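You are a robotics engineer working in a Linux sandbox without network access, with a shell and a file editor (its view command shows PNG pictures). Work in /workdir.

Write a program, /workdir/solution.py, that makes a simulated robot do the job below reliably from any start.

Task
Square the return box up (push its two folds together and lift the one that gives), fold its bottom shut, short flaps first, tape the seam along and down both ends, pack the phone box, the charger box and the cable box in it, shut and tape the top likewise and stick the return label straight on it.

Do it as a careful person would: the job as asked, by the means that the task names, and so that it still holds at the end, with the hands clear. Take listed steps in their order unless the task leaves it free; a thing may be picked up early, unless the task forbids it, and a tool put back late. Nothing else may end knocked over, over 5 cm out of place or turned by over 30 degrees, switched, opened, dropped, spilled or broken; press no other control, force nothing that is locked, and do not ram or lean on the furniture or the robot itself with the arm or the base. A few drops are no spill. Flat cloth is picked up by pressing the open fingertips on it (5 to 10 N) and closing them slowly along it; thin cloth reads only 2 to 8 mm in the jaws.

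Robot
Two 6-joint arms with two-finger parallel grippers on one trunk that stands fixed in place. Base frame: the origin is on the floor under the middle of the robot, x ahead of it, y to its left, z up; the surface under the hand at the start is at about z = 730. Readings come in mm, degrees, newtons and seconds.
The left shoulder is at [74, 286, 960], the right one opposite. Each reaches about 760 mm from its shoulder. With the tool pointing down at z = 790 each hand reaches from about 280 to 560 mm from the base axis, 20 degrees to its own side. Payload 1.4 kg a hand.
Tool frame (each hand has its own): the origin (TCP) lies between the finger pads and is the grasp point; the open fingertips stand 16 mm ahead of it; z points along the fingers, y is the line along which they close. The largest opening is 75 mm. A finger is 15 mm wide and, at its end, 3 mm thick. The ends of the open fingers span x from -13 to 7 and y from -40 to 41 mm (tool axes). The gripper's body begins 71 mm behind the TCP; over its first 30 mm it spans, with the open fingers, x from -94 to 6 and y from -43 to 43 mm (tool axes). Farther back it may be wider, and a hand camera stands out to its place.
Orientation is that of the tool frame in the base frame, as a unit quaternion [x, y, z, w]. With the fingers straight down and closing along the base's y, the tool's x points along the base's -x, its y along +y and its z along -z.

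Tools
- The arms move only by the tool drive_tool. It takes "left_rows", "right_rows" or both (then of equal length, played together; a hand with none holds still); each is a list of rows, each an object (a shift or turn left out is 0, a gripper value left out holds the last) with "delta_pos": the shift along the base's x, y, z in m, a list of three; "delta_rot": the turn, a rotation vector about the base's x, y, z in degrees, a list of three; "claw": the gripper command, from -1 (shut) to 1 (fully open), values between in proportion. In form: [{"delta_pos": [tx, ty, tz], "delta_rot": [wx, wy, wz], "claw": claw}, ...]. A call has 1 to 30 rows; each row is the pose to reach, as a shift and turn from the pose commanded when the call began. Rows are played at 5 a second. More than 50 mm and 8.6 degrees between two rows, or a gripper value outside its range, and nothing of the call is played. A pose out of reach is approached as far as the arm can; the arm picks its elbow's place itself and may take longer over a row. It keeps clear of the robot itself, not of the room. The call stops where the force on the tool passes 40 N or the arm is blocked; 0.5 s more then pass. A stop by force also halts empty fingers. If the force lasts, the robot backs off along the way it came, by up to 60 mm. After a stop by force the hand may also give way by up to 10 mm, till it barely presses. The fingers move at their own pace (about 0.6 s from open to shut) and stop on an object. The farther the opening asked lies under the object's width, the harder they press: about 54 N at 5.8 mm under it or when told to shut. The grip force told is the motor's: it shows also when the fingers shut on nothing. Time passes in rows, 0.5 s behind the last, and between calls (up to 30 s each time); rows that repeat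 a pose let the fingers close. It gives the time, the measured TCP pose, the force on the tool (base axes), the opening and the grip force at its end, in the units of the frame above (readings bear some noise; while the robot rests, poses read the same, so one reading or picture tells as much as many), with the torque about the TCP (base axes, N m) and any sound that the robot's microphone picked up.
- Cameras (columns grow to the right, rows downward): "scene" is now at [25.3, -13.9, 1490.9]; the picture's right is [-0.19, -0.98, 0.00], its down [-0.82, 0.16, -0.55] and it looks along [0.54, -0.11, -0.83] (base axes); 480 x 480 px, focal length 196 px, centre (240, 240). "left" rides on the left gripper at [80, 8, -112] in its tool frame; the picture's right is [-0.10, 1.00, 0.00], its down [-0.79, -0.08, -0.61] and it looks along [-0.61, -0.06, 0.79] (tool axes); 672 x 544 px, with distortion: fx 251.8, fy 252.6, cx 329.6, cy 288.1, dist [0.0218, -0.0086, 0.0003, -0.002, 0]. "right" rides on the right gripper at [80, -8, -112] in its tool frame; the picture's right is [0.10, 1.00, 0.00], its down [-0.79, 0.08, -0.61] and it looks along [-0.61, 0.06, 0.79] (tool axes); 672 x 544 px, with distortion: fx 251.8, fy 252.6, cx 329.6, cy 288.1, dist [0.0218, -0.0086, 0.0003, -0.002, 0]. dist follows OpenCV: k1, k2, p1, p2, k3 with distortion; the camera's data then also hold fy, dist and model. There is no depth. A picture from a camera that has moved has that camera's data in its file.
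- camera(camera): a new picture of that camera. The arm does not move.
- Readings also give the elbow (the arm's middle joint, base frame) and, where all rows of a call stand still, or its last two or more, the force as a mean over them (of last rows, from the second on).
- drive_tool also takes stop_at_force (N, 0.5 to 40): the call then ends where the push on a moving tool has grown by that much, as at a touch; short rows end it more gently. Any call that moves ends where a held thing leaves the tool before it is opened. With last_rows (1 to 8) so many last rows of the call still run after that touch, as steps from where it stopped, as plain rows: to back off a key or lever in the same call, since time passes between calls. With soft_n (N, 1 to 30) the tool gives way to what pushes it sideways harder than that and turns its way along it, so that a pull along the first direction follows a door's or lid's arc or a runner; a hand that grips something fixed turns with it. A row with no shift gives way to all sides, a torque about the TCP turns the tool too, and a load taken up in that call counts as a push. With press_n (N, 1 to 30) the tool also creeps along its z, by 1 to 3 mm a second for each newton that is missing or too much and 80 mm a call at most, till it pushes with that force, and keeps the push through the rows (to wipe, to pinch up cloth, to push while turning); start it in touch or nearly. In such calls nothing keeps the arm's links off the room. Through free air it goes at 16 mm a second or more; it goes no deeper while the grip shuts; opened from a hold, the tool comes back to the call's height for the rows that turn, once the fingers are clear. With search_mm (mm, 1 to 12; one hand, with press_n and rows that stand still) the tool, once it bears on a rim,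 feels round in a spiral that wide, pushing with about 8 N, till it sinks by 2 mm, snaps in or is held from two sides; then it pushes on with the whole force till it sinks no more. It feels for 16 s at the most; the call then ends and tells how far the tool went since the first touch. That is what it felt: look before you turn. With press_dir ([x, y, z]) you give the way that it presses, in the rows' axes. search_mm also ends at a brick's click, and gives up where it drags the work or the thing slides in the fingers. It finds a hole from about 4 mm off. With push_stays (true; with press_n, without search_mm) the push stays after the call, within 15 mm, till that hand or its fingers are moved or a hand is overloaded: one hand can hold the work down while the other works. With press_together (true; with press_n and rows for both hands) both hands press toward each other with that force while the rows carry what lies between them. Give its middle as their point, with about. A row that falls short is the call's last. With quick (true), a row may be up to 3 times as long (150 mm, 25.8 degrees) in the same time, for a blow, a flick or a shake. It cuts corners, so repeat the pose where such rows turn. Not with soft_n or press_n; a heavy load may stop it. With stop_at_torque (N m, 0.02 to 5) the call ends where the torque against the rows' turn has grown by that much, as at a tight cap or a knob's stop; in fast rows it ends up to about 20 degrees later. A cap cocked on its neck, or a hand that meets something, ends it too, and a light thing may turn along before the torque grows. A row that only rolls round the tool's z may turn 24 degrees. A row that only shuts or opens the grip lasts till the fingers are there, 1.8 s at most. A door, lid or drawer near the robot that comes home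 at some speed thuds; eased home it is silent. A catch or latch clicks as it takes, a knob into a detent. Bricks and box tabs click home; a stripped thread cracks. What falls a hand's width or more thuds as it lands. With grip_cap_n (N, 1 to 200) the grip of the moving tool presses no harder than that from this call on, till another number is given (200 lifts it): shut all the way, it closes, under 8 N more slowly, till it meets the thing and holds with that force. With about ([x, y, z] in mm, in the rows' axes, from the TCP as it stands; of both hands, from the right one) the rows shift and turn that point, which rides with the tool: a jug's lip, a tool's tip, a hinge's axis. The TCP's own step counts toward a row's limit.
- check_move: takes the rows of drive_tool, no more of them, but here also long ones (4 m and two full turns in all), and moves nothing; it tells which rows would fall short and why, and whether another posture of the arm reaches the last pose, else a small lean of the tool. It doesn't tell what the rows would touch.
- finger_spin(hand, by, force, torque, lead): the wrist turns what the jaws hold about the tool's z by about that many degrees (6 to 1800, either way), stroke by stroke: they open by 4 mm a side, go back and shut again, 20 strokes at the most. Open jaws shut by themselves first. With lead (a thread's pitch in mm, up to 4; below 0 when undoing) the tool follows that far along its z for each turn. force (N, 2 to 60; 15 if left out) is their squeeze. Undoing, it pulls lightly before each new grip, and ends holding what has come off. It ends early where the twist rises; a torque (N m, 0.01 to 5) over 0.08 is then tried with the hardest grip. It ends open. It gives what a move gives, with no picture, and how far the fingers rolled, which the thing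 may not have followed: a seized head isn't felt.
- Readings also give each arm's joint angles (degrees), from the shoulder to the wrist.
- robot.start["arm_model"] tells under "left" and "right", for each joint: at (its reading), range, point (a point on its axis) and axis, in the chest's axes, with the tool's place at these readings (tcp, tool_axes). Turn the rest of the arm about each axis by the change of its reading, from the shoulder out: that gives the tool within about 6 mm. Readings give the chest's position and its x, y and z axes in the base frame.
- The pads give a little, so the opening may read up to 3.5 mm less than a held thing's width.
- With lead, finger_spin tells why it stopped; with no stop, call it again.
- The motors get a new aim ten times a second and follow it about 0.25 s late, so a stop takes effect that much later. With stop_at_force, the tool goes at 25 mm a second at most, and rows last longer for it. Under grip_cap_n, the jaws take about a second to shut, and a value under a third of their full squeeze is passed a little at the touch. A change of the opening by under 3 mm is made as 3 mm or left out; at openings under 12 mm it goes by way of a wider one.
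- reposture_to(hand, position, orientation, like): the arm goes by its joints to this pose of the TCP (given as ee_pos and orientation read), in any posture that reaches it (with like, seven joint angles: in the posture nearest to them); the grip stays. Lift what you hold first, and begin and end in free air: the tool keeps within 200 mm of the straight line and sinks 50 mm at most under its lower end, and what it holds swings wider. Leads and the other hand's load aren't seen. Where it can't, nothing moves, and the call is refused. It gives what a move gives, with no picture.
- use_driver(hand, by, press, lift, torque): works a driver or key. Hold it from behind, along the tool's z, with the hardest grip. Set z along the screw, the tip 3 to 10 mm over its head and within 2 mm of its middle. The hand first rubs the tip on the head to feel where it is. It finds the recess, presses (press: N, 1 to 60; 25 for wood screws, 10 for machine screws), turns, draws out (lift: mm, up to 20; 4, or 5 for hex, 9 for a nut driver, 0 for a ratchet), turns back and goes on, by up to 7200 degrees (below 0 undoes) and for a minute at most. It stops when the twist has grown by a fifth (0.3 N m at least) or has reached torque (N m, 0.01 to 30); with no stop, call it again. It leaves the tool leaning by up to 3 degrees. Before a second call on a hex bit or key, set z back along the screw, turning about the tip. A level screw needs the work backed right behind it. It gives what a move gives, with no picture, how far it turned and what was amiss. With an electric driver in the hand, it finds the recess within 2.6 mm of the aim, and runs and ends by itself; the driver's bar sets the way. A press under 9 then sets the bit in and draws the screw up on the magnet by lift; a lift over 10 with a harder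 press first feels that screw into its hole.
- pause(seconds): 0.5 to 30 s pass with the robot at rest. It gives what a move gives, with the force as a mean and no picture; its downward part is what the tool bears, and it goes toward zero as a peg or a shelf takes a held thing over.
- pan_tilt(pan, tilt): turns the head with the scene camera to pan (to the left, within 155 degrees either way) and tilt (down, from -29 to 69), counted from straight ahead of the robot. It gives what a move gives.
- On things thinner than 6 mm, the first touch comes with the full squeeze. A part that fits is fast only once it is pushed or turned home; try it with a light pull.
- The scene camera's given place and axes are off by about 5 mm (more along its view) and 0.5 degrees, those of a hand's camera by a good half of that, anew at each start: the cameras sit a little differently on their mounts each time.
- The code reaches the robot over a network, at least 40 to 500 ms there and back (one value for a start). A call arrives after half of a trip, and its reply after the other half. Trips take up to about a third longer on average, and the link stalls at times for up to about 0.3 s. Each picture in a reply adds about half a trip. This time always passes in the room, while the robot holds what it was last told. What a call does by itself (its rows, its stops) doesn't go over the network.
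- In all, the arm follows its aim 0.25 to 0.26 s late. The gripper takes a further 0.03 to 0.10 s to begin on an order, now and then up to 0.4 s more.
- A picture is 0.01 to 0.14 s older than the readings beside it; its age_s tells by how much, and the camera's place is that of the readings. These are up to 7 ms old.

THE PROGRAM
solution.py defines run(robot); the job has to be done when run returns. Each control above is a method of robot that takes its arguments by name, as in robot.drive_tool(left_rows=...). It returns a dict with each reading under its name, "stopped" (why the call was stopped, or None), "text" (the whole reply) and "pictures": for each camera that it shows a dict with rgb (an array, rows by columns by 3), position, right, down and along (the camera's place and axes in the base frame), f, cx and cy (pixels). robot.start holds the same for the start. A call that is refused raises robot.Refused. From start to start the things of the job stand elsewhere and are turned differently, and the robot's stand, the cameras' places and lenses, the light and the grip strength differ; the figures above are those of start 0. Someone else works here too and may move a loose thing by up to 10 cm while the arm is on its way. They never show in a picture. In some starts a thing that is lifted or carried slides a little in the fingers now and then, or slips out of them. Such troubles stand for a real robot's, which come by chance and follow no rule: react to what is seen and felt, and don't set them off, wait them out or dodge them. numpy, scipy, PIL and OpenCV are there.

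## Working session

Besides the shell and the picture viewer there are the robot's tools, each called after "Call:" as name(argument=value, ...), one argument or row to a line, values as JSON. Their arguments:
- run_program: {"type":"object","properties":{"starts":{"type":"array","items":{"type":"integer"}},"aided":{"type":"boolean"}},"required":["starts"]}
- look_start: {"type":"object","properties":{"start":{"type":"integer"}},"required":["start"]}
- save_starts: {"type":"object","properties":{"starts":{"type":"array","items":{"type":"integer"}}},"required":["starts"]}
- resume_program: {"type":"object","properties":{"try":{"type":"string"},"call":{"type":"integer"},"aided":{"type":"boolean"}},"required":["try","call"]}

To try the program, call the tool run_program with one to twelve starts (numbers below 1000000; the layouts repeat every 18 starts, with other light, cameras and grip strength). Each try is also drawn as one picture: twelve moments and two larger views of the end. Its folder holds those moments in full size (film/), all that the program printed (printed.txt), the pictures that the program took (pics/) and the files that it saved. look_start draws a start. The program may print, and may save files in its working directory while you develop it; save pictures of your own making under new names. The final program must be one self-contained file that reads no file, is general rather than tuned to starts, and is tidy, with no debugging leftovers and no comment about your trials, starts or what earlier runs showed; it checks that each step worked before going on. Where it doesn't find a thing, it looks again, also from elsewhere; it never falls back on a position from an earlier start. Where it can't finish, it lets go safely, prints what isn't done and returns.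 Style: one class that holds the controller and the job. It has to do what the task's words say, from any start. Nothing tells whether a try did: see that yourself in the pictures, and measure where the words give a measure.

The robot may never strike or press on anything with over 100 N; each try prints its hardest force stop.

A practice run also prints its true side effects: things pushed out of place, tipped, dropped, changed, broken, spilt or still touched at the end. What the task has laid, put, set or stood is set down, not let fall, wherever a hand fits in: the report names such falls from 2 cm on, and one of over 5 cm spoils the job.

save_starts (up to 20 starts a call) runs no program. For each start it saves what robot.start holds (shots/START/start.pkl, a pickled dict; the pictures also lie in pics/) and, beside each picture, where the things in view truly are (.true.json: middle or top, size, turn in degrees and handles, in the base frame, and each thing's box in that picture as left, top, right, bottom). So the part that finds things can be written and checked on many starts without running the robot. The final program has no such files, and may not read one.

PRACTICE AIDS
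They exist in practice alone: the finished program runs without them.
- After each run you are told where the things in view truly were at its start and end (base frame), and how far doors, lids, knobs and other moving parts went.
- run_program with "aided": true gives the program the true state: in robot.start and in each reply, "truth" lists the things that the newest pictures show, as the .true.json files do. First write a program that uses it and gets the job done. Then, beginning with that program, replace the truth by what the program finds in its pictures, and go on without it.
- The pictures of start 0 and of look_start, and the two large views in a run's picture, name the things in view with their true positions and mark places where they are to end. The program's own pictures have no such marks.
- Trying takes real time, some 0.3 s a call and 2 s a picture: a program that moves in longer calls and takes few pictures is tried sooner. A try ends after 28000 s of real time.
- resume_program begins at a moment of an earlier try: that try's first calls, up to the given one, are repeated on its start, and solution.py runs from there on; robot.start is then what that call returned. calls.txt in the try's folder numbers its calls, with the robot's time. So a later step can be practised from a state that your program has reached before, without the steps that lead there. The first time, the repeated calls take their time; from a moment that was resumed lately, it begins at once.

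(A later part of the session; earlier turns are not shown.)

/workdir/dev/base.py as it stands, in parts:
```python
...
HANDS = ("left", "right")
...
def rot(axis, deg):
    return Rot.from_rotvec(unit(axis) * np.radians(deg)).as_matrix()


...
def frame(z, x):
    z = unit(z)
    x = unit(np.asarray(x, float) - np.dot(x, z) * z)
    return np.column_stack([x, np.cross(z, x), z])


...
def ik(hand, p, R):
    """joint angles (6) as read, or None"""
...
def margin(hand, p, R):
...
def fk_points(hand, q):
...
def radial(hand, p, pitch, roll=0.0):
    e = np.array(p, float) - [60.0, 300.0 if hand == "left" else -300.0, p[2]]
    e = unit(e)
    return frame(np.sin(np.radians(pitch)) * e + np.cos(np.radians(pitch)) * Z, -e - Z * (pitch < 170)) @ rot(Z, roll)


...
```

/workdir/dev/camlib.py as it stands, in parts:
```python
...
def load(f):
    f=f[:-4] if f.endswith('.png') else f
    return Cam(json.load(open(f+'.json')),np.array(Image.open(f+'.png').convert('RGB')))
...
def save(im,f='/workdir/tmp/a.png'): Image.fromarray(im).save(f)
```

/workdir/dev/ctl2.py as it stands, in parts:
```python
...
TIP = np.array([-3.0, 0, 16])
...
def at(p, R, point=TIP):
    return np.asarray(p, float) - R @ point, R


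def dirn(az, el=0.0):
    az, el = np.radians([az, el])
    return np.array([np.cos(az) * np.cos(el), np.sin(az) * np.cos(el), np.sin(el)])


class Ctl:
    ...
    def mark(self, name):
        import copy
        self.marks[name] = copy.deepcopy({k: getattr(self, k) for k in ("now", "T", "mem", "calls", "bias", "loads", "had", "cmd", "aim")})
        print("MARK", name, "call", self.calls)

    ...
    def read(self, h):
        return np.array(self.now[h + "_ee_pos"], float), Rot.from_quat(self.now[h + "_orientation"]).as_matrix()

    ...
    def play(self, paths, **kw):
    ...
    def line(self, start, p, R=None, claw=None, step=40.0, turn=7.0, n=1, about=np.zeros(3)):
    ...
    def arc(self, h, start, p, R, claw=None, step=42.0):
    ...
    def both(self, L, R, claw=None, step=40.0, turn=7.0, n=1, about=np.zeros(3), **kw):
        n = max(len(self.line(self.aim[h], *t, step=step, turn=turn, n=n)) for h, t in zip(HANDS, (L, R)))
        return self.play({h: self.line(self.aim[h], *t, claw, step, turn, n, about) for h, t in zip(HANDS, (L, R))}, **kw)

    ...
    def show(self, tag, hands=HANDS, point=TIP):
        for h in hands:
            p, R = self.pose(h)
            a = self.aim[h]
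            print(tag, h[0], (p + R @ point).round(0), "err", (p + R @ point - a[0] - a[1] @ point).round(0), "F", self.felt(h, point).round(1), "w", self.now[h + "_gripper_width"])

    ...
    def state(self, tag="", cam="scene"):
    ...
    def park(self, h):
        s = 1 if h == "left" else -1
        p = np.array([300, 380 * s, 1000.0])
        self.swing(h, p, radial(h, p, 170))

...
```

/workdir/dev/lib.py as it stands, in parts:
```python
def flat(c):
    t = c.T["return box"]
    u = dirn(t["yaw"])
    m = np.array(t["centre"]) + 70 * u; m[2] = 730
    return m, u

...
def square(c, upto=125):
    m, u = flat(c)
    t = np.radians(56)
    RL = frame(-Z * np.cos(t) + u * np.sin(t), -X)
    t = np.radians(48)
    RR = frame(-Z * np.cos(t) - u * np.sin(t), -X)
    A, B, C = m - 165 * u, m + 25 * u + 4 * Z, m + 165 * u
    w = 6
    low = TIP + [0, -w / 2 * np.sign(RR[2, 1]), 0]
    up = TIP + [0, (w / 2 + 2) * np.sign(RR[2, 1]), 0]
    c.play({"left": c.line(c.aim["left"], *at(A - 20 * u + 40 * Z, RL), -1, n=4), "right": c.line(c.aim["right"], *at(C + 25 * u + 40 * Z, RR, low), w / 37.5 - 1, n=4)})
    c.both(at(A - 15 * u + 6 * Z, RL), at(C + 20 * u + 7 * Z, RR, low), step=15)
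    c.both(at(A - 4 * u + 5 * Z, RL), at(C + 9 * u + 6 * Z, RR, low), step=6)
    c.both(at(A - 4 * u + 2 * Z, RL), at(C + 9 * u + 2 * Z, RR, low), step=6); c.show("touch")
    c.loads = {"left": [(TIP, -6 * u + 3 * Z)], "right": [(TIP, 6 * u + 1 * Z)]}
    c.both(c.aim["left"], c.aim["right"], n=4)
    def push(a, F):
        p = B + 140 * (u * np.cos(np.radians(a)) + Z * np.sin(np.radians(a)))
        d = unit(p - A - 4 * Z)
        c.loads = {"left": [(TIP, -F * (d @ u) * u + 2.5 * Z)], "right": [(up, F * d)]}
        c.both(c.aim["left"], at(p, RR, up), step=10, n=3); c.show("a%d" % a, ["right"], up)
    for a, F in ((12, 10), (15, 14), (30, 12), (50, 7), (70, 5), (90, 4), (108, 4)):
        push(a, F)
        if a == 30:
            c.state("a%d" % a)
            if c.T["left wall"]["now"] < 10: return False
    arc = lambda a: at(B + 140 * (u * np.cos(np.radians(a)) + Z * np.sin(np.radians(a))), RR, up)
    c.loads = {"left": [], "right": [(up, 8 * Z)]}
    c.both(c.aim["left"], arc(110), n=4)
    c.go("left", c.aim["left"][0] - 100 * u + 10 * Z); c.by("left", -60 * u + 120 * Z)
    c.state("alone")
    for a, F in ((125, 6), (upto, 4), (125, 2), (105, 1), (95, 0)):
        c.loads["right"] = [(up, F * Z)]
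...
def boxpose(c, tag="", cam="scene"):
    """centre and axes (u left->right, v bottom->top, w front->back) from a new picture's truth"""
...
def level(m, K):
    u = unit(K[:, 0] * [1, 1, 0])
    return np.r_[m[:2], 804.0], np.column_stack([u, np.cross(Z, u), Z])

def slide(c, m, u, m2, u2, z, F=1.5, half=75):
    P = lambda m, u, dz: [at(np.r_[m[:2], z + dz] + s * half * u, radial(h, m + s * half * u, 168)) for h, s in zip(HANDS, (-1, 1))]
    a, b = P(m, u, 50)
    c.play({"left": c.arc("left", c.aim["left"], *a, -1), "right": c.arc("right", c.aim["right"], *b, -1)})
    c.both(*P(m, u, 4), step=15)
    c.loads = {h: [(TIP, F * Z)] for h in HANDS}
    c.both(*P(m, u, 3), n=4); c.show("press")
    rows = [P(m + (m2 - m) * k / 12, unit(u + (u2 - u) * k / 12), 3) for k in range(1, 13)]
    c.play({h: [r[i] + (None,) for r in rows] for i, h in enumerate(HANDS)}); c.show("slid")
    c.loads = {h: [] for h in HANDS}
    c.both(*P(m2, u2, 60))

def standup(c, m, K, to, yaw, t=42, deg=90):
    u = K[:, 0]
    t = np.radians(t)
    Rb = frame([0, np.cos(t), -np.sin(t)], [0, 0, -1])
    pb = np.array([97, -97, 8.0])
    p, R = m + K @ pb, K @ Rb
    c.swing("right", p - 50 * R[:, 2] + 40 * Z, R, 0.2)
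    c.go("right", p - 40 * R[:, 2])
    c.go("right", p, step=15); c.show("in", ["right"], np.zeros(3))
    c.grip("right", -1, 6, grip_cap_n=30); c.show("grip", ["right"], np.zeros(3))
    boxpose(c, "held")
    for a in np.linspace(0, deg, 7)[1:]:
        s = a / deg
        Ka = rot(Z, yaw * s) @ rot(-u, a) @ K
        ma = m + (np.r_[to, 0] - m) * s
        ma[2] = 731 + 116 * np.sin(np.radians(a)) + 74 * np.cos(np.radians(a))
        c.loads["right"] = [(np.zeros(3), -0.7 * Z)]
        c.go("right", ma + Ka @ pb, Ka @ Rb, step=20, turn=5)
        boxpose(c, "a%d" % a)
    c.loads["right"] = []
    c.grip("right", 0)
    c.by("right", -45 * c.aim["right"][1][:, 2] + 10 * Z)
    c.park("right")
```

View /workdir/tmp/a.png

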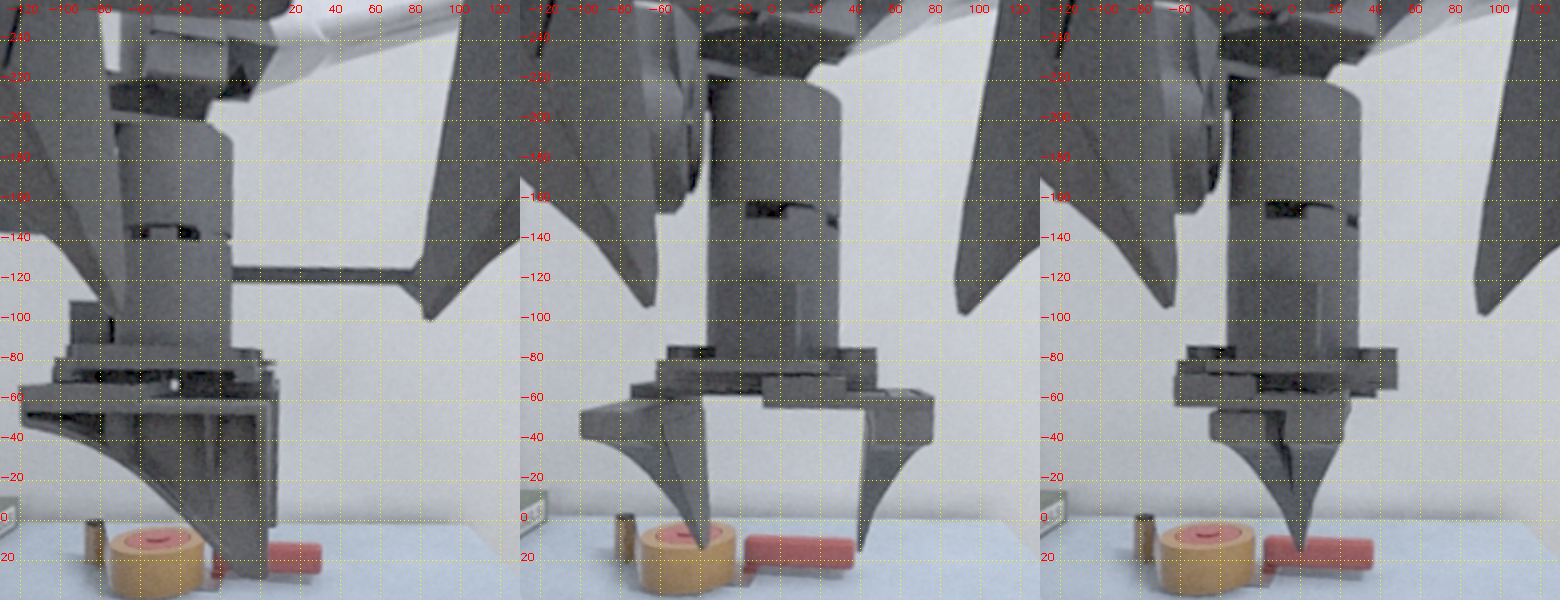

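```bash
cd /workdir/dev; cat > geo.py <<'E'
from base import *
def _lerp(P, n=4):
    P = np.array(P, float); return np.vstack([np.linspace(a, b, n, endpoint=False) for a, b in zip(P, P[1:])] + [P[-1:]])
PROF = _lerp([(16, -13, 3), (-11, -23, 10), (-30, -42, 19), (-48, -68, 30), (-56, -90, 32), (-71, -94, 32)], 3)   # z, xmin, thickness
def fingers(w):
    out = []
    for z, x0, th in PROF:
        for x in np.linspace(x0, 6, 4):
            for s in (1, -1):
                out += [(x, s * w / 2, z, 0), (x, s * (w / 2 + th), z, 0)]
    return np.array(out, float)
BODY = np.array([(x, y, z, 0) for x in np.linspace(-94, 6, 5) for y in (-43, 0, 43) for z in (-71, -87)] +
                [(-44, 0, z, 30) for z in (-100, -120, -140, -166, -185)] + [(x, 0, -122, 5) for x in (0, 20, 40, 60)] + [(85, 0, -118, 20)], float)
def hand_points(p, R, w, h=None, part="all"):
    L = BODY if part == "body" else np.vstack([fingers(w), BODY])
    P = np.c_[p + L[:, :3] @ R.T, L[:, 3]]
    if h:
        q = ik(h, p, R)
        if q is not None:
            sh, el, w5, W, _, _ = fk_points(h, q)
            P = np.vstack([P, np.c_[np.linspace(W, w5, 3), [36] * 3], np.c_[np.linspace(w5, el, 8), [36] * 8], np.c_[np.linspace(el, sh, 6)[:-1], [42] * 5]])
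    return P
def sd_box(P, c, K, half):
    d = np.abs((P[:, :3] - c) @ K) - half
    return (np.linalg.norm(np.maximum(d, 0), axis=1) + np.minimum(d.max(1), 0) - P[:, 3]).min()
def slab(P):
    return sd_box(P, np.array([0, 0, 905.0]), np.eye(3), np.array([200, 450, 15.0]))
def table(P):
    return (P[:, 2] - P[:, 3]).min() - 730
def apart(P, Q):
    return (np.linalg.norm(P[:, None, :3] - Q[None, :, :3], axis=2) - P[:, None, 3] - Q[None, :, 3]).min()
E
python3 - <<'E'
from geo import *
import itertools
res=[]
for h in HANDS:
 for side in (1,-1):
  for up in (1,-1):
   best=[]
   for v0,tt,psi,to,y0 in itertools.product((-15,0,15),(30,40,50,60),range(-120,121,20),((380,0),(380,-80),(380,80),(420,-80),(420,0)),(0,)):
        m=np.array([410,y0,804.]);u=rot(Z,v0)@-Y;K=np.column_stack([u,np.cross(Z,u),Z])
        t=np.radians(tt);Rb=frame([0,np.cos(t),-np.sin(t)],[0,0,up]);pb=np.array([97*side,-100,10.0 if up>0 else -35])
        mm=[]
        for a in (0,90,30,60):
            s=a/90;Ka=rot(Z,(psi-v0)*s)@rot(-u,a)@K;ma=m+(np.r_[to,0]-m)*s;ma[2]=731+116*np.sin(np.radians(a))+74*np.cos(np.radians(a))
            mm.append(margin(h,ma+Ka@pb,Ka@Rb))
            if a in(0,90): mm.append(margin(h,ma+Ka@(pb-40*Rb[:,2]),Ka@Rb))
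            if a==0 and mm[0]>-10:
                P=hand_points(ma+Ka@(pb-40*Rb[:,2]),Ka@Rb,30,h); mm+= [slab(P[:-5]),table(P)]
            if min(mm)<-10: break
        best.append((round(min(mm)),v0,tt,psi,to))
   print(h,side,up,sorted(best)[::-1][:5])
E
```

```text
left 1 1 [(-12, -15, 40, 120, (420, 0)), (-12, -15, 40, 120, (420, -80)), (-12, -15, 40, 120, (380, 80)), (-12, -15, 40, 120, (380, 0)), (-12, -15, 40, 120, (380, -80))]
left 1 -1 [(-1, 15, 50, -120, (380, 80)), (-1, 0, 50, -120, (380, 80)), (-7, 15, 60, -120, (380, 80)), (-7, 0, 60, -120, (380, 80)), (-10, 15, 60, 80, (380, -80))]
left -1 1 [(-12, 0, 30, 120, (420, 0)), (-12, 0, 30, 120, (420, -80)), (-12, 0, 30, 120, (380, 80)), (-12, 0, 30, 120, (380, 0)), (-12, 0, 30, 120, (380, -80))]
left -1 -1 [(17, -15, 50, 60, (380, 0)), (16, -15, 50, 60, (380, -80)), (14, -15, 50, 80, (380, 80)), (14, -15, 50, 60, (420, 0)), (12, -15, 50, 60, (420, -80))]
right 1 1 [(-12, 0, 30, 120, (420, 0)), (-12, 0, 30, 120, (420, -80)), (-12, 0, 30, 120, (380, 80)), (-12, 0, 30, 120, (380, 0)), (-12, 0, 30, 120, (380, -80))]
right 1 -1 [(18, 15, 50, -80, (420, -80)), (17, 15, 50, -60, (380, 0)), (16, 15, 50, -60, (380, 80)), (14, 15, 50, -60, (420, 0)), (14, 15, 50, -80, (380, -80))]
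right -1 1 [(-12, 15, 40, 120, (420, 0)), (-12, 15, 40, 120, (420, -80)), (-12, 15, 40, 120, (380, 80)), (-12, 15, 40, 120, (380, 0)), (-12, 15, 40, 120, (380, -80))]
right -1 -1 [(1, 0, 50, 120, (420, -80)), (1, -15, 50, 120, (420, -80)), (-1, 0, 50, 120, (380, -80)), (-1, -15, 50, 120, (380, -80)), (-6, 0, 60, 120, (420, -80))]
```

```bash
cd /workdir/dev; python3 - <<'E'
s=open('lib.py').read()
s=s.replace("radial(h, m + s * half * u, 168)","frame(-Z - 0.35 * s * u * [0, 1, 0], -X)")
s=s.replace("pb = np.array([97, -97, 8.0])","pb = np.array([97, -106, -30.0])")
open('lib.py','w').write(s)
E
cat > e15.py <<'E'

START, RESUME = 7, ("019_start7", "squared")

def go(c, robot):
    c.park("left"); c.park("right")
    m, K = level(*boxpose(c, "start"))
    slide(c, m, K[:, 0], np.array([410, -20, 804.0]), dirn(-58), 877)
    c.park("left"); c.park("right")
    m, K = level(*boxpose(c, "turned"))
    c.mark("turned")
    standup(c, m, K, (390, -60), -160 - np.degrees(np.arctan2(K[1, 0], K[0, 0])), t=38)
    boxpose(c, "free")
    c.mark("standing")
E
python3 - <<'E'
from geo import *
m=np.array([410,-20,804.]);u=dirn=np.array([np.cos(np.radians(-58)),np.sin(np.radians(-58)),0]);K=np.column_stack([u,np.cross(Z,u),Z])
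for tt in (30,38,45):
    t=np.radians(tt);Rb=frame([0,np.cos(t),-np.sin(t)],[0,0,-1]);pb=np.array([97,-106,-30])
    P=hand_points(m+K@pb,K@Rb,30,'right'); print(tt,margin('right',m+K@pb,K@Rb),slab(P[:-5]),table(P),sd_box(P,m+K@[0,-81,72],K,[95,35,2]))
E
./mk e15.py
```

```text
30 12.764275231961193 -20.74269942556913 9.387840678322732 1.7418999538197113
38 17.637603057053525 11.3203423724241 29.421351873149092 1.3980104428418372
45 23.261199300543126 38.65541877321725 28.443650813895943 -0.7624099467640235
calls 22 OK
```

```bash
cd /workdir/dev; sed -i 's/t=38)/t=41)/' e15.py; ./mk e15.py
```

```text
calls 22 OK
```

Call:
resume_program(
  try="019_start7",
  call=56,
  aided=true,
)

```text
start 7: the program crashed; ended at 128 s after 12 calls; force stops 0; side effects: none; picture: runs/028_start7/film.png
truly, at the start (base frame, mm): return box middle [505.0, -211.0, 732.0], turned -106.0 degrees; phone box middle [645.0, 193.0, 745.0], turned 156.0 degrees; return box inside top [467.0, -199.0, 803.0], turned -106.0 degrees; charger box middle [359.0, 53.0, 747.0], turned -37.0 degrees; cable box middle [525.0, 16.0, 743.0], turned -146.0 degrees; return label middle [647.0, 22.0, 805.0], turned -92.0 degrees; return box front bottom flap middle [427.0, -188.0, 732.0], turned to 0.0 degrees (shut 90.0, open 0.0); return box left bottom flap middle [438.0, -165.0, 738.0], turned to 0.0 degrees (shut 90.0, open 0.0); return box back bottom flap middle [388.0, -322.0, 741.0], turned to 0.0 degrees (shut 90.0, open 0.0); return box left wall middle [512.0, -187.0, 738.0], turned to 2.0 degrees (shut 90.0, open 0.0); return box back wall middle [466.0, -345.0, 741.0], turned to 178.0 degrees (shut 90.0, open 0.0); return box left top flap middle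 [587.0, -209.0, 738.0], turned to 0.0 degrees (shut 90.0, open 0.0); return box front top flap middle [583.0, -234.0, 732.0], turned to 0.0 degrees (shut 90.0, open 0.0); return box back top flap middle [544.0, -368.0, 741.0], turned to 0.0 degrees (shut 90.0, open 0.0); label feeder middle [673.0, 21.0, 767.0], turned -92.0 degrees
truly, at the end (base frame, mm): return box middle [411.0, 50.0, 732.0], turned -95.0 degrees; phone box middle [645.0, 193.0, 745.0], turned 156.0 degrees; return box inside top [371.0, 54.0, 803.0], turned -95.0 degrees; charger box middle [302.0, 298.0, 747.0], turned 0.0 degrees; cable box middle [503.0, 304.0, 743.0], turned 89.0 degrees; return label middle [647.0, 22.0, 805.0], turned -92.0 degrees; return box right bottom flap middle [324.0, -64.0, 798.0], turned to 0.3 degrees (shut 90.0, open 0.0); return box back bottom flap middle [326.0, 8.0, 867.0], turned to 0.0 degrees (shut 90.0, open 0.0); return box right wall middle [401.0, -70.0, 799.0], turned to 69.5 degrees (shut 90.0, open 0.0); return box back wall middle [407.0, 2.0, 867.0], turned to 110.5 degrees (shut 90.0, open 0.0); return box right top flap middle [478.0, -77.0, 798.0], turned to -0.0 degrees (shut 90.0, open 0.0); return box front bottom flap middle [330.0, 57.0, 732.0], turned to 1.0 degrees (shut 90.0, open 0.0); return box back top flap middle [488.0, -5.0, 867.0], turned to 0.0 degrees (shut 90.0, open 0.0); return box left bottom flap middle [339.0, 129.0, 800.0], turned to 0.0 degrees (shut 90.0, open 0.0); return box left wall middle [417.0, 122.0, 800.0], turned to 69.5 degrees (shut 90.0, open 0.0); return box front top flap middle [492.0, 44.0, 732.0], turned to 0.2 degrees (shut 90.0, open 0.0)
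truly, parts that move: return box front bottom flap turns from 90 (shut) to 0 (open) degrees: 0 at the start, 0 to 1 on the way, 1 at the end; return box left bottom flap turns from 90 (shut) to 0 (open) degrees: 0 at the start, 0 to 0 on the way, 0 at the end; return box back bottom flap turns from 90 (shut) to 0 (open) degrees: 0 at the start, 0 to 0 on the way, 0 at the end; return box left wall turns from 90 (shut) to 0 (open) degrees: 2 at the start, 2 to 85.2 on the way, 69.5 at the end; return box back wall turns from 90 (shut) to 0 (open) degrees: 178 at the start, 94.8 to 178 on the way, 110.5 at the end; return box left top flap turns from 90 (shut) to 0 (open) degrees: 0 at the start, 0 to 0 on the way, 0 at the end; return box front top flap turns from 90 (shut) to 0 (open) degrees: 0 at the start, 0 to 0.2 on the way, 0.2 at the end; return box back top flap turns from 90 (shut) to 0 (open) degrees: 0 at the start, 0 to 0 on the way, 0 at the end
start #59 [417.  21. 803.] u az -93 el -1 v [ 1.   -0.06  0.  ] walls 85 95 85 bot lrfb 0 0 ? 0 top 0 0 ? 0
press l [423.  95. 882.] err [ 1. -0.  2.] F [-0.2  0.8  2.1] w 0.0
press r [412. -54. 881.] err [-0. -0.  1.] F [0.2 0.  1.9] w 0.0
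slid l [371.  46. 874.] err [ 0.  3. -6.] F [-0.1  0.1 -0.4] w 0.0
slid r [448. -84. 877.] err [-2. -0. -3.] F [0.1 0.5 0.4] w 0.0
turned #67 [408.   5. 798.] u az -85 el -6 v [1.   0.08 0.  ] walls 68 112 68 bot lrfb 0 0 ? 0 top 0 0 ? 0
MARK turned call 67
Traceback (most recent call last):
  File "solution.py", line 326, in run
    go(c, robot)
    ~~^^^^^^^^^^
  File "solution.py", line 489, in go
    standup(c, m, K, (390, -60), -160 - np.degrees(np.arctan2(K[1, 0], K[0, 0])), t=41)
    ~~~~~~~^^^^^^^^^^^^^^^^^^^^^^^^^^^^^^^^^^^^^^^^^^^^^^^^^^^^^^^^^^^^^^^^^^^^^^^^^^^^
  File "solution.py", line 462, in standup
    c.swing("right", p - 50 * R[:, 2] + 40 * Z, R, 0.2)
    ~~~~~~~^^^^^^^^^^^^^^^^^^^^^^^^^^^^^^^^^^^^^^^^^^^^
  File "solution.py", line 282, in swing
    return self.play({h: self.arc(h, self.aim[h], np.asarray(p, float), R, claw, step)})
           ~~~~~~~~~^^^^^^^^^^^^^^^^^^^^^^^^^^^^^^^^^^^^^^^^^^^^^^^^^^^^^^^^^^^^^^^^^^^^
  File "solution.py", line 244, in play
    raise RuntimeError("fell short %s at %s wanted %s" % (h, self.read(h)[0], self.cmd[h][0]))
RuntimeError: fell short right at [ 287.6 -115.7  853.1] wanted [ 271.34 -103.13  845.18]
```

```bash
cd /workdir/dev; cat > lay.py <<'E'
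import json,glob,pickle,numpy as np,cv2
from PIL import Image
def things(s):
    T={}
    for f in sorted(glob.glob(f'/workdir/shots/{s}/pics/*.true.json')):
        for t in json.load(open(f))['things']: T[t['name']]=t
    return T
def rect(c,sz,yaw):
    a=np.radians(yaw);u=np.array([np.cos(a),np.sin(a)]);v=np.array([-u[1],u[0]])
    return np.array([np.array(c[:2])+i*u*sz[0]/2+j*v*sz[1]/2 for i,j in((1,1),(1,-1),(-1,-1),(-1,1))])
if __name__=='__main__':
    ims=[]
    for s in range(18):
        T=things(s); im=np.full((200,280,3),255,np.uint8); f=lambda P:np.c_[(450-P[:,1])/4.3,(950-P[:,0])/4.3].astype(np.int32)
        for v in range(200,900,100): cv2.line(im,(0,int((950-v)/4.3)),(280,int((950-v)/4.3)),(225,225,225))
        for v in range(-700,500,100): cv2.line(im,(int((450-v)/4.3),0),(int((450-v)/4.3),200),(225,225,225) if v else (150,150,150))
        for n,col in(('phone box',(90,90,90)),('charger box',(0,0,255)),('cable box',(255,140,0)),('label feeder',(0,0,0)),('return label',(255,0,255)),('red tape gun',(255,0,0)),('box leaflet',(0,160,0))):
            if n in T: cv2.polylines(im,[f(rect(T[n]['centre'],T[n]['size'],T[n]['yaw']))],True,col)
        t=T['return box'];a=np.radians(t['yaw']);c=np.array(t['centre'][:2])+70*np.array([np.cos(a),np.sin(a)])
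        cv2.polylines(im,[f(rect(c,[330,232],t['yaw']))],True,(140,80,20),2); cv2.putText(im,str(s),(3,14),0,.5,(0,0,0))
        im[-1]=0;im[:,-1]=0;ims.append(im)
        print(s,c.round(),t['yaw'],*[(n[:7],T[n]['centre'][:2],T[n]['yaw']) for n in('return label','red tape gun') if n in T])
    Image.fromarray(np.vstack([np.hstack(ims[i:i+6]) for i in(0,6,12)])).save('/workdir/tmp/a.png')
E
python3 lay.py
```

```text
Traceback (most recent call last):
  File "/workdir/dev/lay.py", line 19, in <module>
    t=T['return box'];a=np.radians(t['yaw']);c=np.array(t['centre'][:2])+70*np.array([np.cos(a),np.sin(a)])
      ~^^^^^^^^^^^^^^
KeyError: 'return box'
```

View /workdir/tmp/a.png

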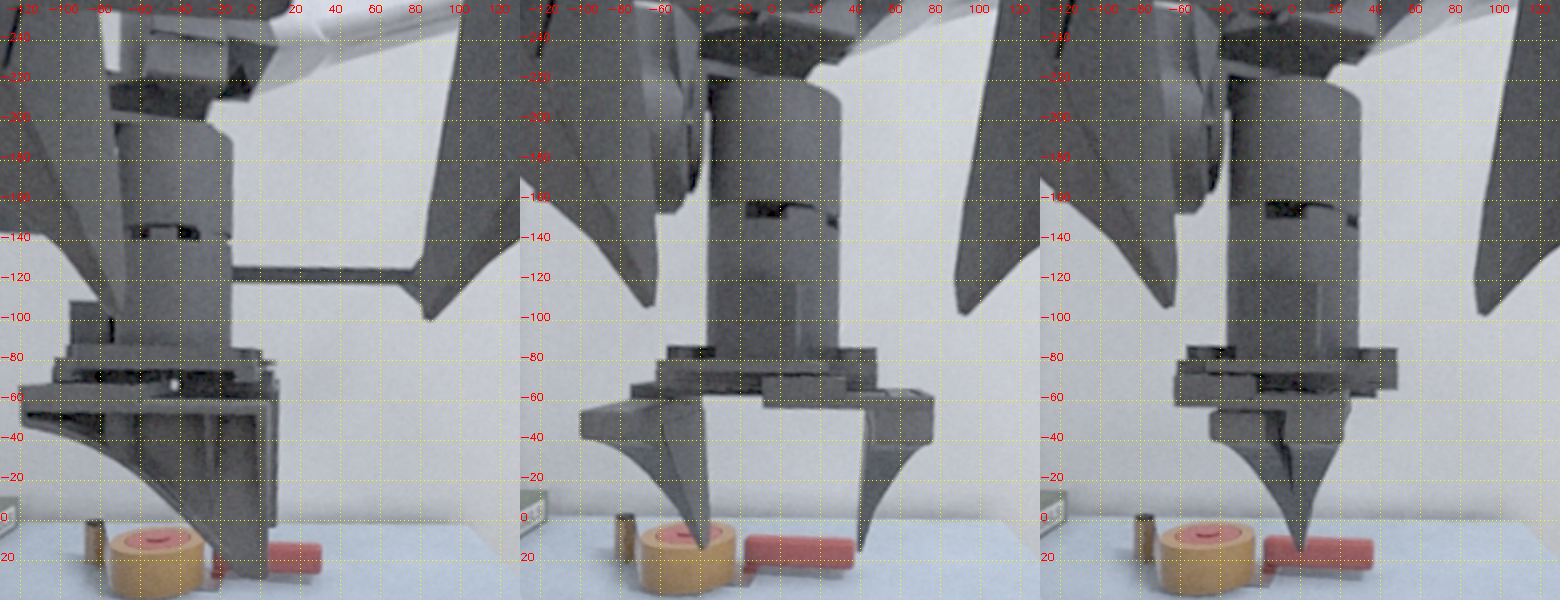

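```bash
cd /workdir/dev; python3 - <<'E'
s=open('lay.py').read()
s=s.replace("t=T['return box'];a=np.radians(t['yaw']);c=np.array(t['centre'][:2])+70*np.array([np.cos(a),np.sin(a)])","c,yaw=carton(T);t=dict(yaw=round(yaw))")
s=s.replace("if __name__","""FLAT={'front bottom flap':(-70,-81),'front top flap':(-70,81),'left bottom flap':(-95,-77),'left top flap':(-95,77),'left wall':(-95,0),'back wall':(70,0),'back bottom flap':(70,-81),'back top flap':(70,81),'right wall':(95,0),'right bottom flap':(95,-77),'right top flap':(95,77)}
def carton(T):
    n=[k for k in FLAT if 'return box '+k in T]
    A=np.array([complex(*FLAT[k]) for k in n]);B=np.array([complex(*T['return box '+k]['centre'][:2]) for k in n])
    r=((B-B.mean())*np.conj(A-A.mean())).sum();r/=abs(r);c=B.mean()-r*A.mean()
    return np.array([c.real,c.imag]),np.degrees(np.angle(r))
if __name__""")
open('lay.py','w').write(s)
E
python3 lay.py
```

```text
0 [ 536. -362.] -90 ('return ', [695.0, -27.0], -95.0)
1 [ 321. -227.] -122 ('return ', [622.0, 25.0], -89.0) ('red tap', [462.0, -545.0], -10.0)
2 [329. -70.] -125 ('return ', [682.0, 88.0], -92.0) ('red tap', [539.0, -512.0], 33.0)
3 [ 483. -280.] -119 ('return ', [701.0, -34.0], -94.0)
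4 [ 351. -142.] -82 ('return ', [632.0, 188.0], -57.0) ('red tap', [473.0, -407.0], 5.0)
5 [ 516. -327.] -72 ('return ', [655.0, -45.0], -90.0)
6 [ 411. -271.] -94 ('return ', [661.0, 28.0], -90.0)
7 [ 486. -278.] -106 ('return ', [647.0, 22.0], -92.0)
8 [ 534. -296.] -109 ('return ', [650.0, -8.0], -107.0)
9 [ 474. -200.] -95 ('return ', [598.0, 151.0], -103.0)
10 [ 348. -335.] -122 ('return ', [626.0, -78.0], -107.0)
11 [ 447. -229.] -98 ('return ', [681.0, 8.0], -88.0)
12 [ 515. -313.] -103 ('return ', [642.0, 12.0], -65.0)
13 [ 408. -272.] -116 ('return ', [676.0, 16.0], -96.0)
14 [ 494. -273.] -77 ('return ', [625.0, -10.0], -90.0)
15 [ 450. -277.] -172 ('return ', [607.0, 43.0], -82.0) ('red tap', [502.0, -595.0], 35.0)
16 [ 381. -235.] -113 ('return ', [649.0, 60.0], -87.0) ('red tap', [514.0, -455.0], 24.0)
17 [ 445. -300.] -138 ('return ', [660.0, -27.0], -92.0) ('red tap', [429.0, -562.0], -5.0)
```

View /workdir/tmp/a.png

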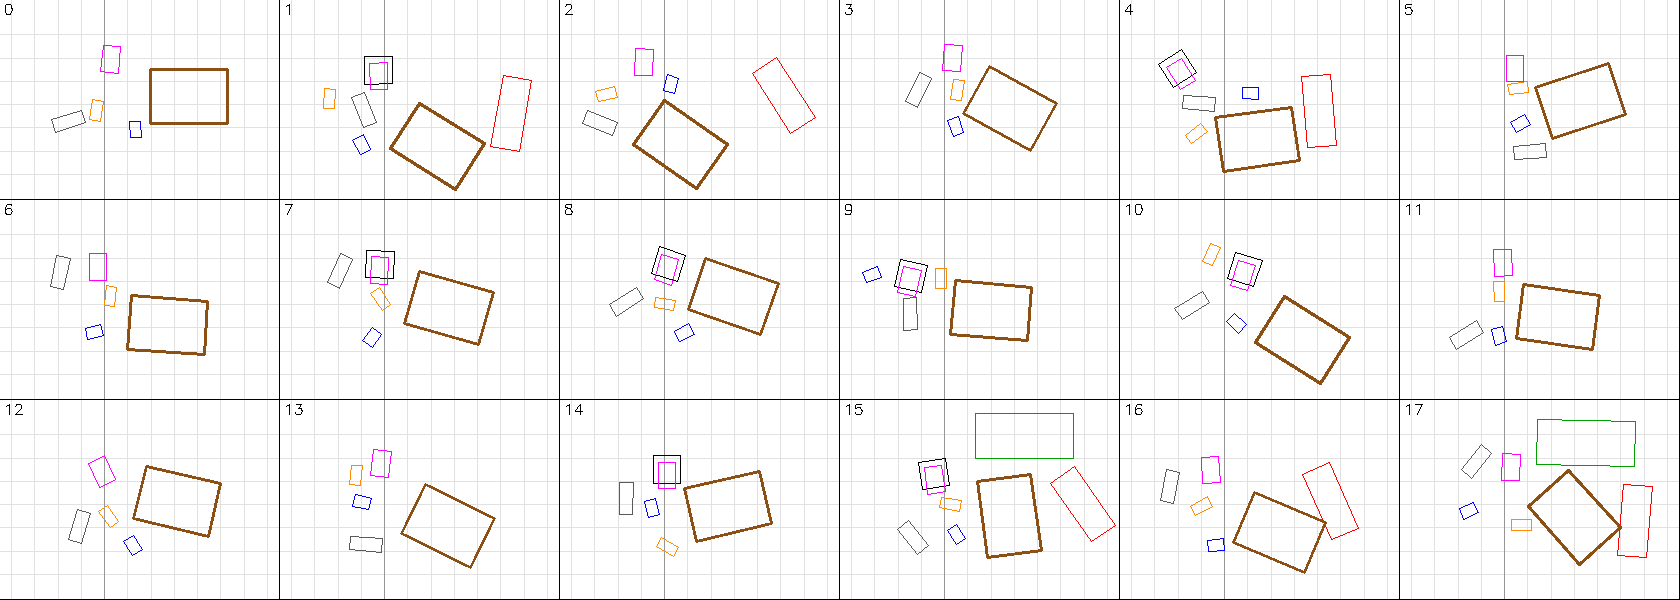

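```bash
cd /workdir/dev; python3 - <<'E'
s=open('lib.py').read()
s=s.replace('''    RL = frame(-Z * np.cos(t) + u * np.sin(t), -X)
    t = np.radians(48)
    RR = frame(-Z * np.cos(t) - u * np.sin(t), -X)
''','''    RL = frame(-Z * np.cos(t) + u * np.sin(t), np.cross(u, Z))
    t = np.radians(48)
    RR = frame(-Z * np.cos(t) + Y * np.sin(t), -X)
''')
s=s.replace('''        if a == 30:
            c.state("a%d" % a)''','''        if a == 30:
            c.state("a%d" % a)''').replace('step=10, n=3); c.show("a%d" % a, ["right"], up)','step=10, n=3)')
s+='''
def turnflat(c, goal, u2):
    m, u = flat(c)
    P = lambda m, u, z: [at(m + s * 110 * u + z * Z, frame(-Z - 0.2 * s * -Y + 0.15 * X, -X)) for h, s in zip(HANDS, (-1, 1))]
    a, b = P(m, u, 60)
    c.play({"left": c.arc("left", c.aim["left"], *a, -1), "right": c.arc("right", c.aim["right"], *b, -1)})
    c.both(*P(m, u, 12), step=15)
    c.loads = {h: [(TIP, 4 * Z)] for h in HANDS}
    c.both(*P(m, u, 11), n=4)
    c.both(*P(goal, u2, 11), step=8)
    c.loads = {h: [] for h in HANDS}
    c.both(*P(goal, u2, 70))
    c.state("turned")
'''
open('lib.py','w').write(s)
E
cat > e15.py <<'E'

START, RESUME = 7, ("015_start7", "flat")

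def go(c, robot):
    turnflat(c, np.array([445, -95, 730.0]), dirn(-66))
    c.mark("flat")
    if not square(c, 142): return
    c.park("left"); c.park("right")
    m, K = level(*boxpose(c, "square"))
    c.mark("square")
    standup(c, m, K, (390, -60), -160 - np.degrees(np.arctan2(K[1, 0], K[0, 0])), t=45)
    boxpose(c, "free")
    c.mark("standing")
E
./mk e15.py
```

```text
calls 13 OK
```

Call:
resume_program(
  try="015_start7",
  call=31,
  aided=true,
)

```text
start 7: the program crashed; ended at 140 s after 52 calls; force stops 0; side effects: none; picture: runs/029_start7/film.png
truly, at the start (base frame, mm): return box middle [505.0, -211.0, 732.0], turned -106.0 degrees; phone box middle [645.0, 193.0, 745.0], turned 156.0 degrees; return box inside top [467.0, -199.0, 803.0], turned -106.0 degrees; charger box middle [359.0, 53.0, 747.0], turned -37.0 degrees; cable box middle [525.0, 16.0, 743.0], turned -146.0 degrees; return label middle [647.0, 22.0, 805.0], turned -92.0 degrees; return box front bottom flap middle [427.0, -188.0, 732.0], turned to 0.0 degrees (shut 90.0, open 0.0); return box left bottom flap middle [438.0, -165.0, 738.0], turned to 0.0 degrees (shut 90.0, open 0.0); return box back bottom flap middle [388.0, -322.0, 741.0], turned to 0.0 degrees (shut 90.0, open 0.0); return box left wall middle [512.0, -187.0, 738.0], turned to 2.0 degrees (shut 90.0, open 0.0); return box back wall middle [466.0, -345.0, 741.0], turned to 178.0 degrees (shut 90.0, open 0.0); return box left top flap middle [587.0, -209.0, 738.0], turned to 0.0 degrees (shut 90.0, open 0.0); return box front top flap middle [583.0, -234.0, 732.0], turned to 0.0 degrees (shut 90.0, open 0.0); return box back top flap middle [544.0, -368.0, 741.0],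 turned to 0.0 degrees (shut 90.0, open 0.0); label feeder middle [673.0, 21.0, 767.0], turned -92.0 degrees
truly, at the end (base frame, mm): return box middle [397.0, 25.0, 732.0], turned -79.0 degrees; phone box middle [645.0, 193.0, 745.0], turned 156.0 degrees; return box inside top [358.0, 17.0, 803.0], turned -79.0 degrees; charger box middle [302.0, 298.0, 747.0], turned 0.0 degrees; cable box middle [502.0, 299.0, 743.0], turned 90.0 degrees; return label middle [647.0, 22.0, 805.0], turned -92.0 degrees; return box back bottom flap middle [319.0, -3.0, 875.0], turned to 0.4 degrees (shut 90.0, open 0.0); return box back wall middle [399.0, 13.0, 875.0], turned to 95.1 degrees (shut 90.0, open 0.0); return box right bottom flap middle [341.0, -91.0, 803.0], turned to 1.4 degrees (shut 90.0, open 0.0); return box right wall middle [417.0, -76.0, 803.0], turned to 84.9 degrees (shut 90.0, open 0.0); return box left bottom flap middle [303.0, 98.0, 804.0], turned to 0.0 degrees (shut 90.0, open 0.0); return box back top flap middle [479.0, 29.0, 875.0], turned to 0.0 degrees (shut 90.0, open 0.0); return box front bottom flap middle [317.0, 9.0, 732.0], turned to 0.1 degrees (shut 90.0, open 0.0); return box left wall middle [379.0, 114.0, 804.0], turned to 84.9 degrees (shut 90.0, open 0.0); return box right top flap middle [493.0, -61.0, 803.0], turned to -0.0 degrees (shut 90.0, open 0.0); return box left top flap middle [455.0, 129.0, 804.0], turned to 0.0 degrees (shut 90.0, open 0.0)
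truly, parts that move: return box front bottom flap turns from 90 (shut) to 0 (open) degrees: 0 at the start, 0 to 0.1 on the way, 0.1 at the end; return box left bottom flap turns from 90 (shut) to 0 (open) degrees: 0 at the start, 0 to 0 on the way, 0 at the end; return box back bottom flap turns from 90 (shut) to 0 (open) degrees: 0 at the start, 0 to 0.4 on the way, 0.4 at the end; return box left wall turns from 90 (shut) to 0 (open) degrees: 2 at the start, 2 to 135 on the way, 84.9 at the end; return box back wall turns from 90 (shut) to 0 (open) degrees: 178 at the start, 45 to 178 on the way, 95.1 at the end; return box left top flap turns from 90 (shut) to 0 (open) degrees: 0 at the start, 0 to 0 on the way, 0 at the end; return box front top flap turns from 90 (shut) to 0 (open) degrees: 0 at the start, 0 to 0.1 on the way, 0 at the end; return box back top flap turns from 90 (shut) to 0 (open) degrees: 0 at the start, 0 to 0 on the way, 0 at the end
 in [364.0, -25.0, 804.0] -73.0 front [402.0, -14.0, 732.0] -73.0 0 walls 26 153 ? bot lrfb 0 0 0 0 top 0 ? 0 0
alone #54 in [364.0, -26.0, 803.0] -73.0 front [402.0, -15.0, 732.0] -73.0 0 walls 113 66 113 bot lrfb 0 0 0 0 top ? 0 0 0
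a142 #57 in [362.0, 0.0, 803.0] -74.0 front [400.0, 11.0, 732.0] -74.0 0 walls 135 45 135 bot lrfb 0 0 0 0 top 0 0 0 ?
free #62 in [360.0, 8.0, 803.0] -74.0 front [399.0, 19.0, 732.0] -74.0 0 walls 84 95 ? bot lrfb 0 0 0 0 top 0 ? 0 0
square #65 [400.  12. 803.] u az -74 el -2 v [ 0.96  0.27 -0.  ] walls 85 95 ? bot lrfb 0 0 ? 0 top 0 ? ? 0
MARK square call 65
in r [ 293. -121.  850.] err [-31. -11.  76.] F [-122.6  -50.3  163.6] w 45.0
grip r [ 293. -121.  850.] err [-31. -11.  76.] F [-122.8  -50.6  164.1] w 0.0
held #70 [398.  19. 803.] u az -79 el -3 v [ 0.98  0.2  -0.  ] walls 85 95 ? bot lrfb 0 1 0 0 top 0 ? 0 0
a15 #72 [398.  19. 803.] u az -79 el -3 v [ 0.98  0.2  -0.  ] walls 85 95 ? bot lrfb 0 1 0 0 top 0 ? 0 0
a30 #74 [398.  19. 802.] u az -79 el -3 v [0.98 0.2  0.  ] walls 85 95 ? bot lrfb 0 ? 0 0 top 0 ? 0 0
a45 #76 [398.  19. 803.] u az -79 el -3 v [ 0.98  0.2  -0.  ] walls 85 95 ? bot lrfb 0 1 0 0 top 0 ? 0 0
a60 #78 [398.  19. 803.] u az -79 el -3 v [ 0.98  0.2  -0.  ] walls 85 95 ? bot lrfb 0 1 0 0 top 0 ? 0 0
a75 #80 [398.  19. 803.] u az -79 el -3 v [ 0.98  0.2  -0.  ] walls 85 95 ? bot lrfb 0 1 0 0 top 0 ? 0 0
a90 #82 [398.  19. 803.] u az -79 el -3 v [ 0.98  0.2  -0.  ] walls 85 95 ? bot lrfb 0 1 0 0 top 0 ? 0 0
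Traceback (most recent call last):
  File "solution.py", line 326, in run
    go(c, robot)
    ~~^^^^^^^^^^
  File "solution.py", line 502, in go
    standup(c, m, K, (390, -60), -160 - np.degrees(np.arctan2(K[1, 0], K[0, 0])), t=45)
    ~~~~~~~^^^^^^^^^^^^^^^^^^^^^^^^^^^^^^^^^^^^^^^^^^^^^^^^^^^^^^^^^^^^^^^^^^^^^^^^^^^^
  File "solution.py", line 476, in standup
    c.grip("right", 0)
    ~~~~~~^^^^^^^^^^^^
  File "solution.py", line 285, in grip
    return self.play({h: [self.aim[h] + (claw,)] * n}, **kw)
           ~~~~~~~~~^^^^^^^^^^^^^^^^^^^^^^^^^^^^^^^^^^^^^^^^
  File "solution.py", line 244, in play
    raise RuntimeError("fell short %s at %s wanted %s" % (h, self.read(h)[0], self.cmd[h][0]))
RuntimeError: fell short right at [ 255.9  -73.5 1024.5] wanted [287.2  -64.07 948.88]
```

```bash
cd /workdir; for r in 020 021; do cat runs/${r}_start7/printed.txt | cut -c1-170; echo; done
```

```text
closed ['0.32 (2.7, 9)', '0.49 (3.1, 13)', '0.56 (3.8, 15)']
closed y+ ['0.55 (7.5, 13)', '0.66 (8.2, 15)', '0.71 (8.5, 16)']
closed -x ['0.47 (5.8, 20)', '0.52 (8.1, 28)', '0.58 (8.4, 34)']
closed +x ['0.34 (4.8, 12)', '0.46 (5.0, 15)', '0.56 (4.9, 18)']
open ['0.27 (3.2, 9)', '0.45 (4.4, 14)', '0.40 (5.0, 15)']
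open -x ['0.26 (9.0, 17)', '0.42 (10.9, 32)', '0.52 (10.8, 39)']
open +x ['0.27 (5.4, 11)', '0.40 (5.5, 16)', '0.44 (5.8, 17)']
 #91 in [372.0, -6.0, 807.0] -93.0 front [411.0, -6.0, 735.0] -93.0 2 walls 2 178 ? bot lrfb 0 ? 0 0 top 0 ? 0 0

near l [425. 125. 806.] err [2. 2. 2.] F [-2.2  1.9 -1.7] w 50.1
near r [411. -81. 804.] err [-1. -1.  1.] F [-0.2 -0.7  1.1] w 0.0
held l [420. 121. 805.] err [-3. -2.  1.] F [-1.4 10.4 -0.8] w 50.1
held r [414. -78. 806.] err [2. 2. 3.] F [ 0.2 -9.1  0.5] w 0.0
held #61 in [376.0, 23.0, 803.0] -91.0 front [415.0, 22.0, 732.0] -91.0 0 walls 87 92 ? bot lrfb 0 0 0 0 top 0 ? 0 0
up l [410. 108. 838.] err [-13. -15.   5.] F [-0.4  3.5 -1. ] w 50.1
up r [413. -69. 840.] err [ 1. 11.  6.] F [ 1.  -4.8 -0.7] w 0.0
up #63 in [363.0, 77.0, 829.0] -86.0 front [404.0, 58.0, 760.0] -86.0 17 walls 42 137 ? bot lrfb 0 0 0 0 top 0 ? 0 0
turned l [421.  99. 899.] err [ -2. -24.  13.] F [-0.2  0.1  0.7] w 50.1
turned r [407. -57. 898.] err [-5. 23. 12.] F [ 0.4 -0.3 -0.8] w 0.0
turned #66 in [349.0, 80.0, 803.0] -90.0 front [388.0, 80.0, 732.0] -90.0 0 walls 72 107 ? bot lrfb 0 0 0 0 top 0 ? 0 0
down l [430.  91. 890.] err [  7. -33.  44.] F [-0.8 -0.2  6.2] w 50.1
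down r [411. -54. 874.] err [-1. 26. 28.] F [-0.3 -2.2  1.7] w 0.0
flipped #71 in None None front [388.0, 167.0, 732.0] -81.0 0 walls 57 123 ? bot lrfb 0 0 0 0 top 0 ? 1 1
MARK standing call 71
```

```bash
cd /workdir/dev; python3 - <<'E'
from geo import *
for tau in (12,20,30):
  for sg in (1,-1):
    for x,z in ((400,804),(400,870),(400,780)):
        row=[]
        for d in range(-30,181,15):
            dev=np.cos(np.radians(d))*X-np.sin(np.radians(d))*Z; t=np.radians(tau)
            R=frame(Y*np.cos(t)+dev*np.sin(t),sg*dev); p=np.array([x,-99,z])-R@[0,0,16]
            P=hand_points(p,R,35,'right')
            row.append('%3d/%3d'%(margin('right',p,R),min(table(P),slab(P[:-5]))))
        print(tau,'%2d'%sg,z,' '.join(row))
E
```

```text
12  1 804 -54/-27 -46/ -2 -35/ 24 -20/ 25  -2/ 26  15/ 14  13/  6  12/  0  11/ -1   9/  0   8/  6   7/ 14   5/ 26 -20/ 28 -45/ 24
12  1 870 -50/ 38 -40/ 25 -25/ 13  -7/ 13  13/ 26  15/ 54  13/ 72  12/ 66  11/ 64   9/ 66   8/ 72   7/ 80  -2/ 92 -24/ 94 -46/ 90
12  1 780 -54/-51 -46/-26 -36/  0 -23/  4  -6/  2  13/ -9  13/-17  12/-23  11/-25   9/-23   8/-17   7/ -9   6/  2 -19/  4 -47/  0
12 -1 804 -40/ -1 -28/ 19 -14/ 24   0/  7  11/ -5  11/-13  11/-14  10/-10  10/  0   9/-10   9/-14   8/-13   8/ -5  -1/  7 -19/ 24
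12 -1 870 -34/ 64 -21/ 84  -6/ 71   8/ 72  11/ 60  11/ 52  11/ 51  10/ 55  10/ 66   9/ 55   9/ 51   8/ 52   8/ 60  -7/ 73 -24/ 90
12 -1 780 -41/-25 -29/ -4 -16/  0  -2/-16  11/-29  11/-37  11/-38  10/-34  10/-23   9/-34   9/-38   8/-37   8/-29   0/-16 -18/  0
20  1 804 -59/-39 -51/ -4 -40/ 21 -24/  5  -3/  6  21/ 28  23/ 24  21/ 21  19/ 19  17/ 21  15/ 24  14/ 29  -5/ 36 -32/ 31 -99/ 24
20  1 870 -57/ 26 -46/ 12 -31/ -5 -10/ -7  15/ 14  24/ 53  23/ 90  21/ 87  19/ 85  17/ 87  15/ 90   8/ 95 -13/102 -35/ 97 -57/ 90
20  1 780 -59/-63 -52/-28 -42/  0 -28/  7  -8/ 12  15/  5  23/  0  21/ -2  19/ -4  17/ -2  15/  0  14/  5  -3/ 12 -32/  7 -99/  0
20 -1 804 -47/ -8 -34/ 15 -20/ 24  -4/ 10  13/  1  19/ -3  19/ -2  18/  3  18/ 14  17/  3  16/ -2  16/ -3   7/  1  -9/ 10 -26/ 24
20 -1 870 -42/ 57 -28/ 70 -11/ 56   5/ 58  20/ 67  19/ 62  19/ 63  18/ 69  18/ 80  17/ 69  16/ 63  16/ 62   0/ 67 -15/ 76 -30/ 90
20 -1 780 -48/-32 -36/ -8 -22/  0  -6/-13  10/-22  19/-27  19/-26  18/-20  18/ -9  17/-20  16/-26  16/-27   9/-22  -8/-13 -25/  0
30  1 804 -63/-53 -57/ -8 -46/  7 -29/-15  -4/-14  21/ 14  29/ 48  32/ 47  29/ 47  26/ 47  24/ 48   8/ 49 -17/ 46 -99/ 34 -99/ 24
30  1 870 -63/ 12 -53/  1 -37/-23 -12/-30  14/ 10  21/ 58  32/100  32/113  29/113  26/113  21/114   0/115 -24/112 -99/100 -99/ 90
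30  1 780 -63/-77 -57/-32 -48/  0 -32/  1 -10/ -7  17/ 12  29/ 24  32/ 23  29/ 23  26/ 23  24/ 24  11/ 25 -15/ 22 -99/ 10 -99/  0
30 -1 804 -54/-21 -42/  7 -28/ 24 -10/ 15  10/ 10  22/  9  21/ 12  21/ 20  20/ 32  21/ 20  22/ 12  17/  9   0/ 10 -18/ 15 -35/ 24
30 -1 870 -50/ 44 -36/ 46 -19/ 39   1/ 40  24/ 52  22/ 75  21/ 78  21/ 86  20/ 98  21/ 86  22/ 78   9/ 75  -7/ 76 -23/ 81 -38/ 90
30 -1 780 -55/-45 -43/-16 -30/  0 -13/ -8   6/-13  22/-14  21/-11  21/ -3  20/  8  21/ -3  22/-11  20/-14   1/-13 -17/ -8 -34/  0
```

```bash
cd /workdir/dev; cat >> lib.py <<'E'

def clampflip(c, m, u, to, u2=None, F=4, w=35, tau=20, d0=42, deg=90, lift=None, half=99):
    """squeeze the end walls at m (u from the left hand to the right) and turn by deg, near side up"""
    t = np.radians(tau)
    pt = np.array([-12.0, 0, 16])
    u2 = u if u2 is None else u2
    def hands(p, u, d, gap):
        dev = np.cos(np.radians(d)) * np.cross(Z, u) - np.sin(np.radians(d)) * Z
        return [at(p + s * (half + gap) * u, frame(-s * u * np.cos(t) + dev * np.sin(t), dev), pt) for s in (-1, 1)]
    L, R = hands(m + 70 * Z, u, 80, 60)
    c.play({"left": c.arc("left", c.aim["left"], *L, w / 37.5 - 1), "right": c.arc("right", c.aim["right"], *R, w / 37.5 - 1)})
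    c.both(*hands(m, u, d0, 20), step=25)
    c.both(*hands(m, u, d0, 2), step=8); c.show("near", point=pt)
    c.loads = {"left": [(pt, -F * u)], "right": [(pt, F * u)]}
    c.both(*hands(m, u, d0, 0), n=4); c.show("held", point=pt)
    boxpose(c, "held")
    top = (m + to) / 2; top[2] = lift or 730 + 148
    c.loads = {"left": [(pt, -F * u - .65 * Z)], "right": [(pt, F * u - .65 * Z)]}
    c.both(*hands(np.r_[m[:2], m[2] + 30], u, d0, 0), step=8); c.show("up", point=pt); boxpose(c, "up")
    c.both(*hands(top, u, d0 + deg * .3, 0), step=12, about=pt)
    c.both(*hands(top, u2, d0 + deg * .9, 0), step=15, about=pt); c.show("turned", point=pt); boxpose(c, "turned")
    c.both(*hands(to, u2, d0 + deg, 0), step=8, about=pt); c.show("down", point=pt)
    c.loads = {h: [] for h in HANDS}
    c.both(*hands(to, u2, d0 + deg, 2), n=4)
    c.both(*hands(to, u2, d0 + deg, 25), step=10)
    c.both(*hands(to + 30 * Z, u2, 80, 60))
    return boxpose(c, "flipped")
E
cat > e17.py <<'E'

START, RESUME = 7, ("019_start7", "squared")

def go(c, robot):
    m, K = level(*boxpose(c, "start"))
    clampflip(c, m, K[:, 0], np.array([390, 0, 846.0]), -Y)
    c.mark("standing")
E
./mk e17.py
```

```text
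calls 11 OK
```

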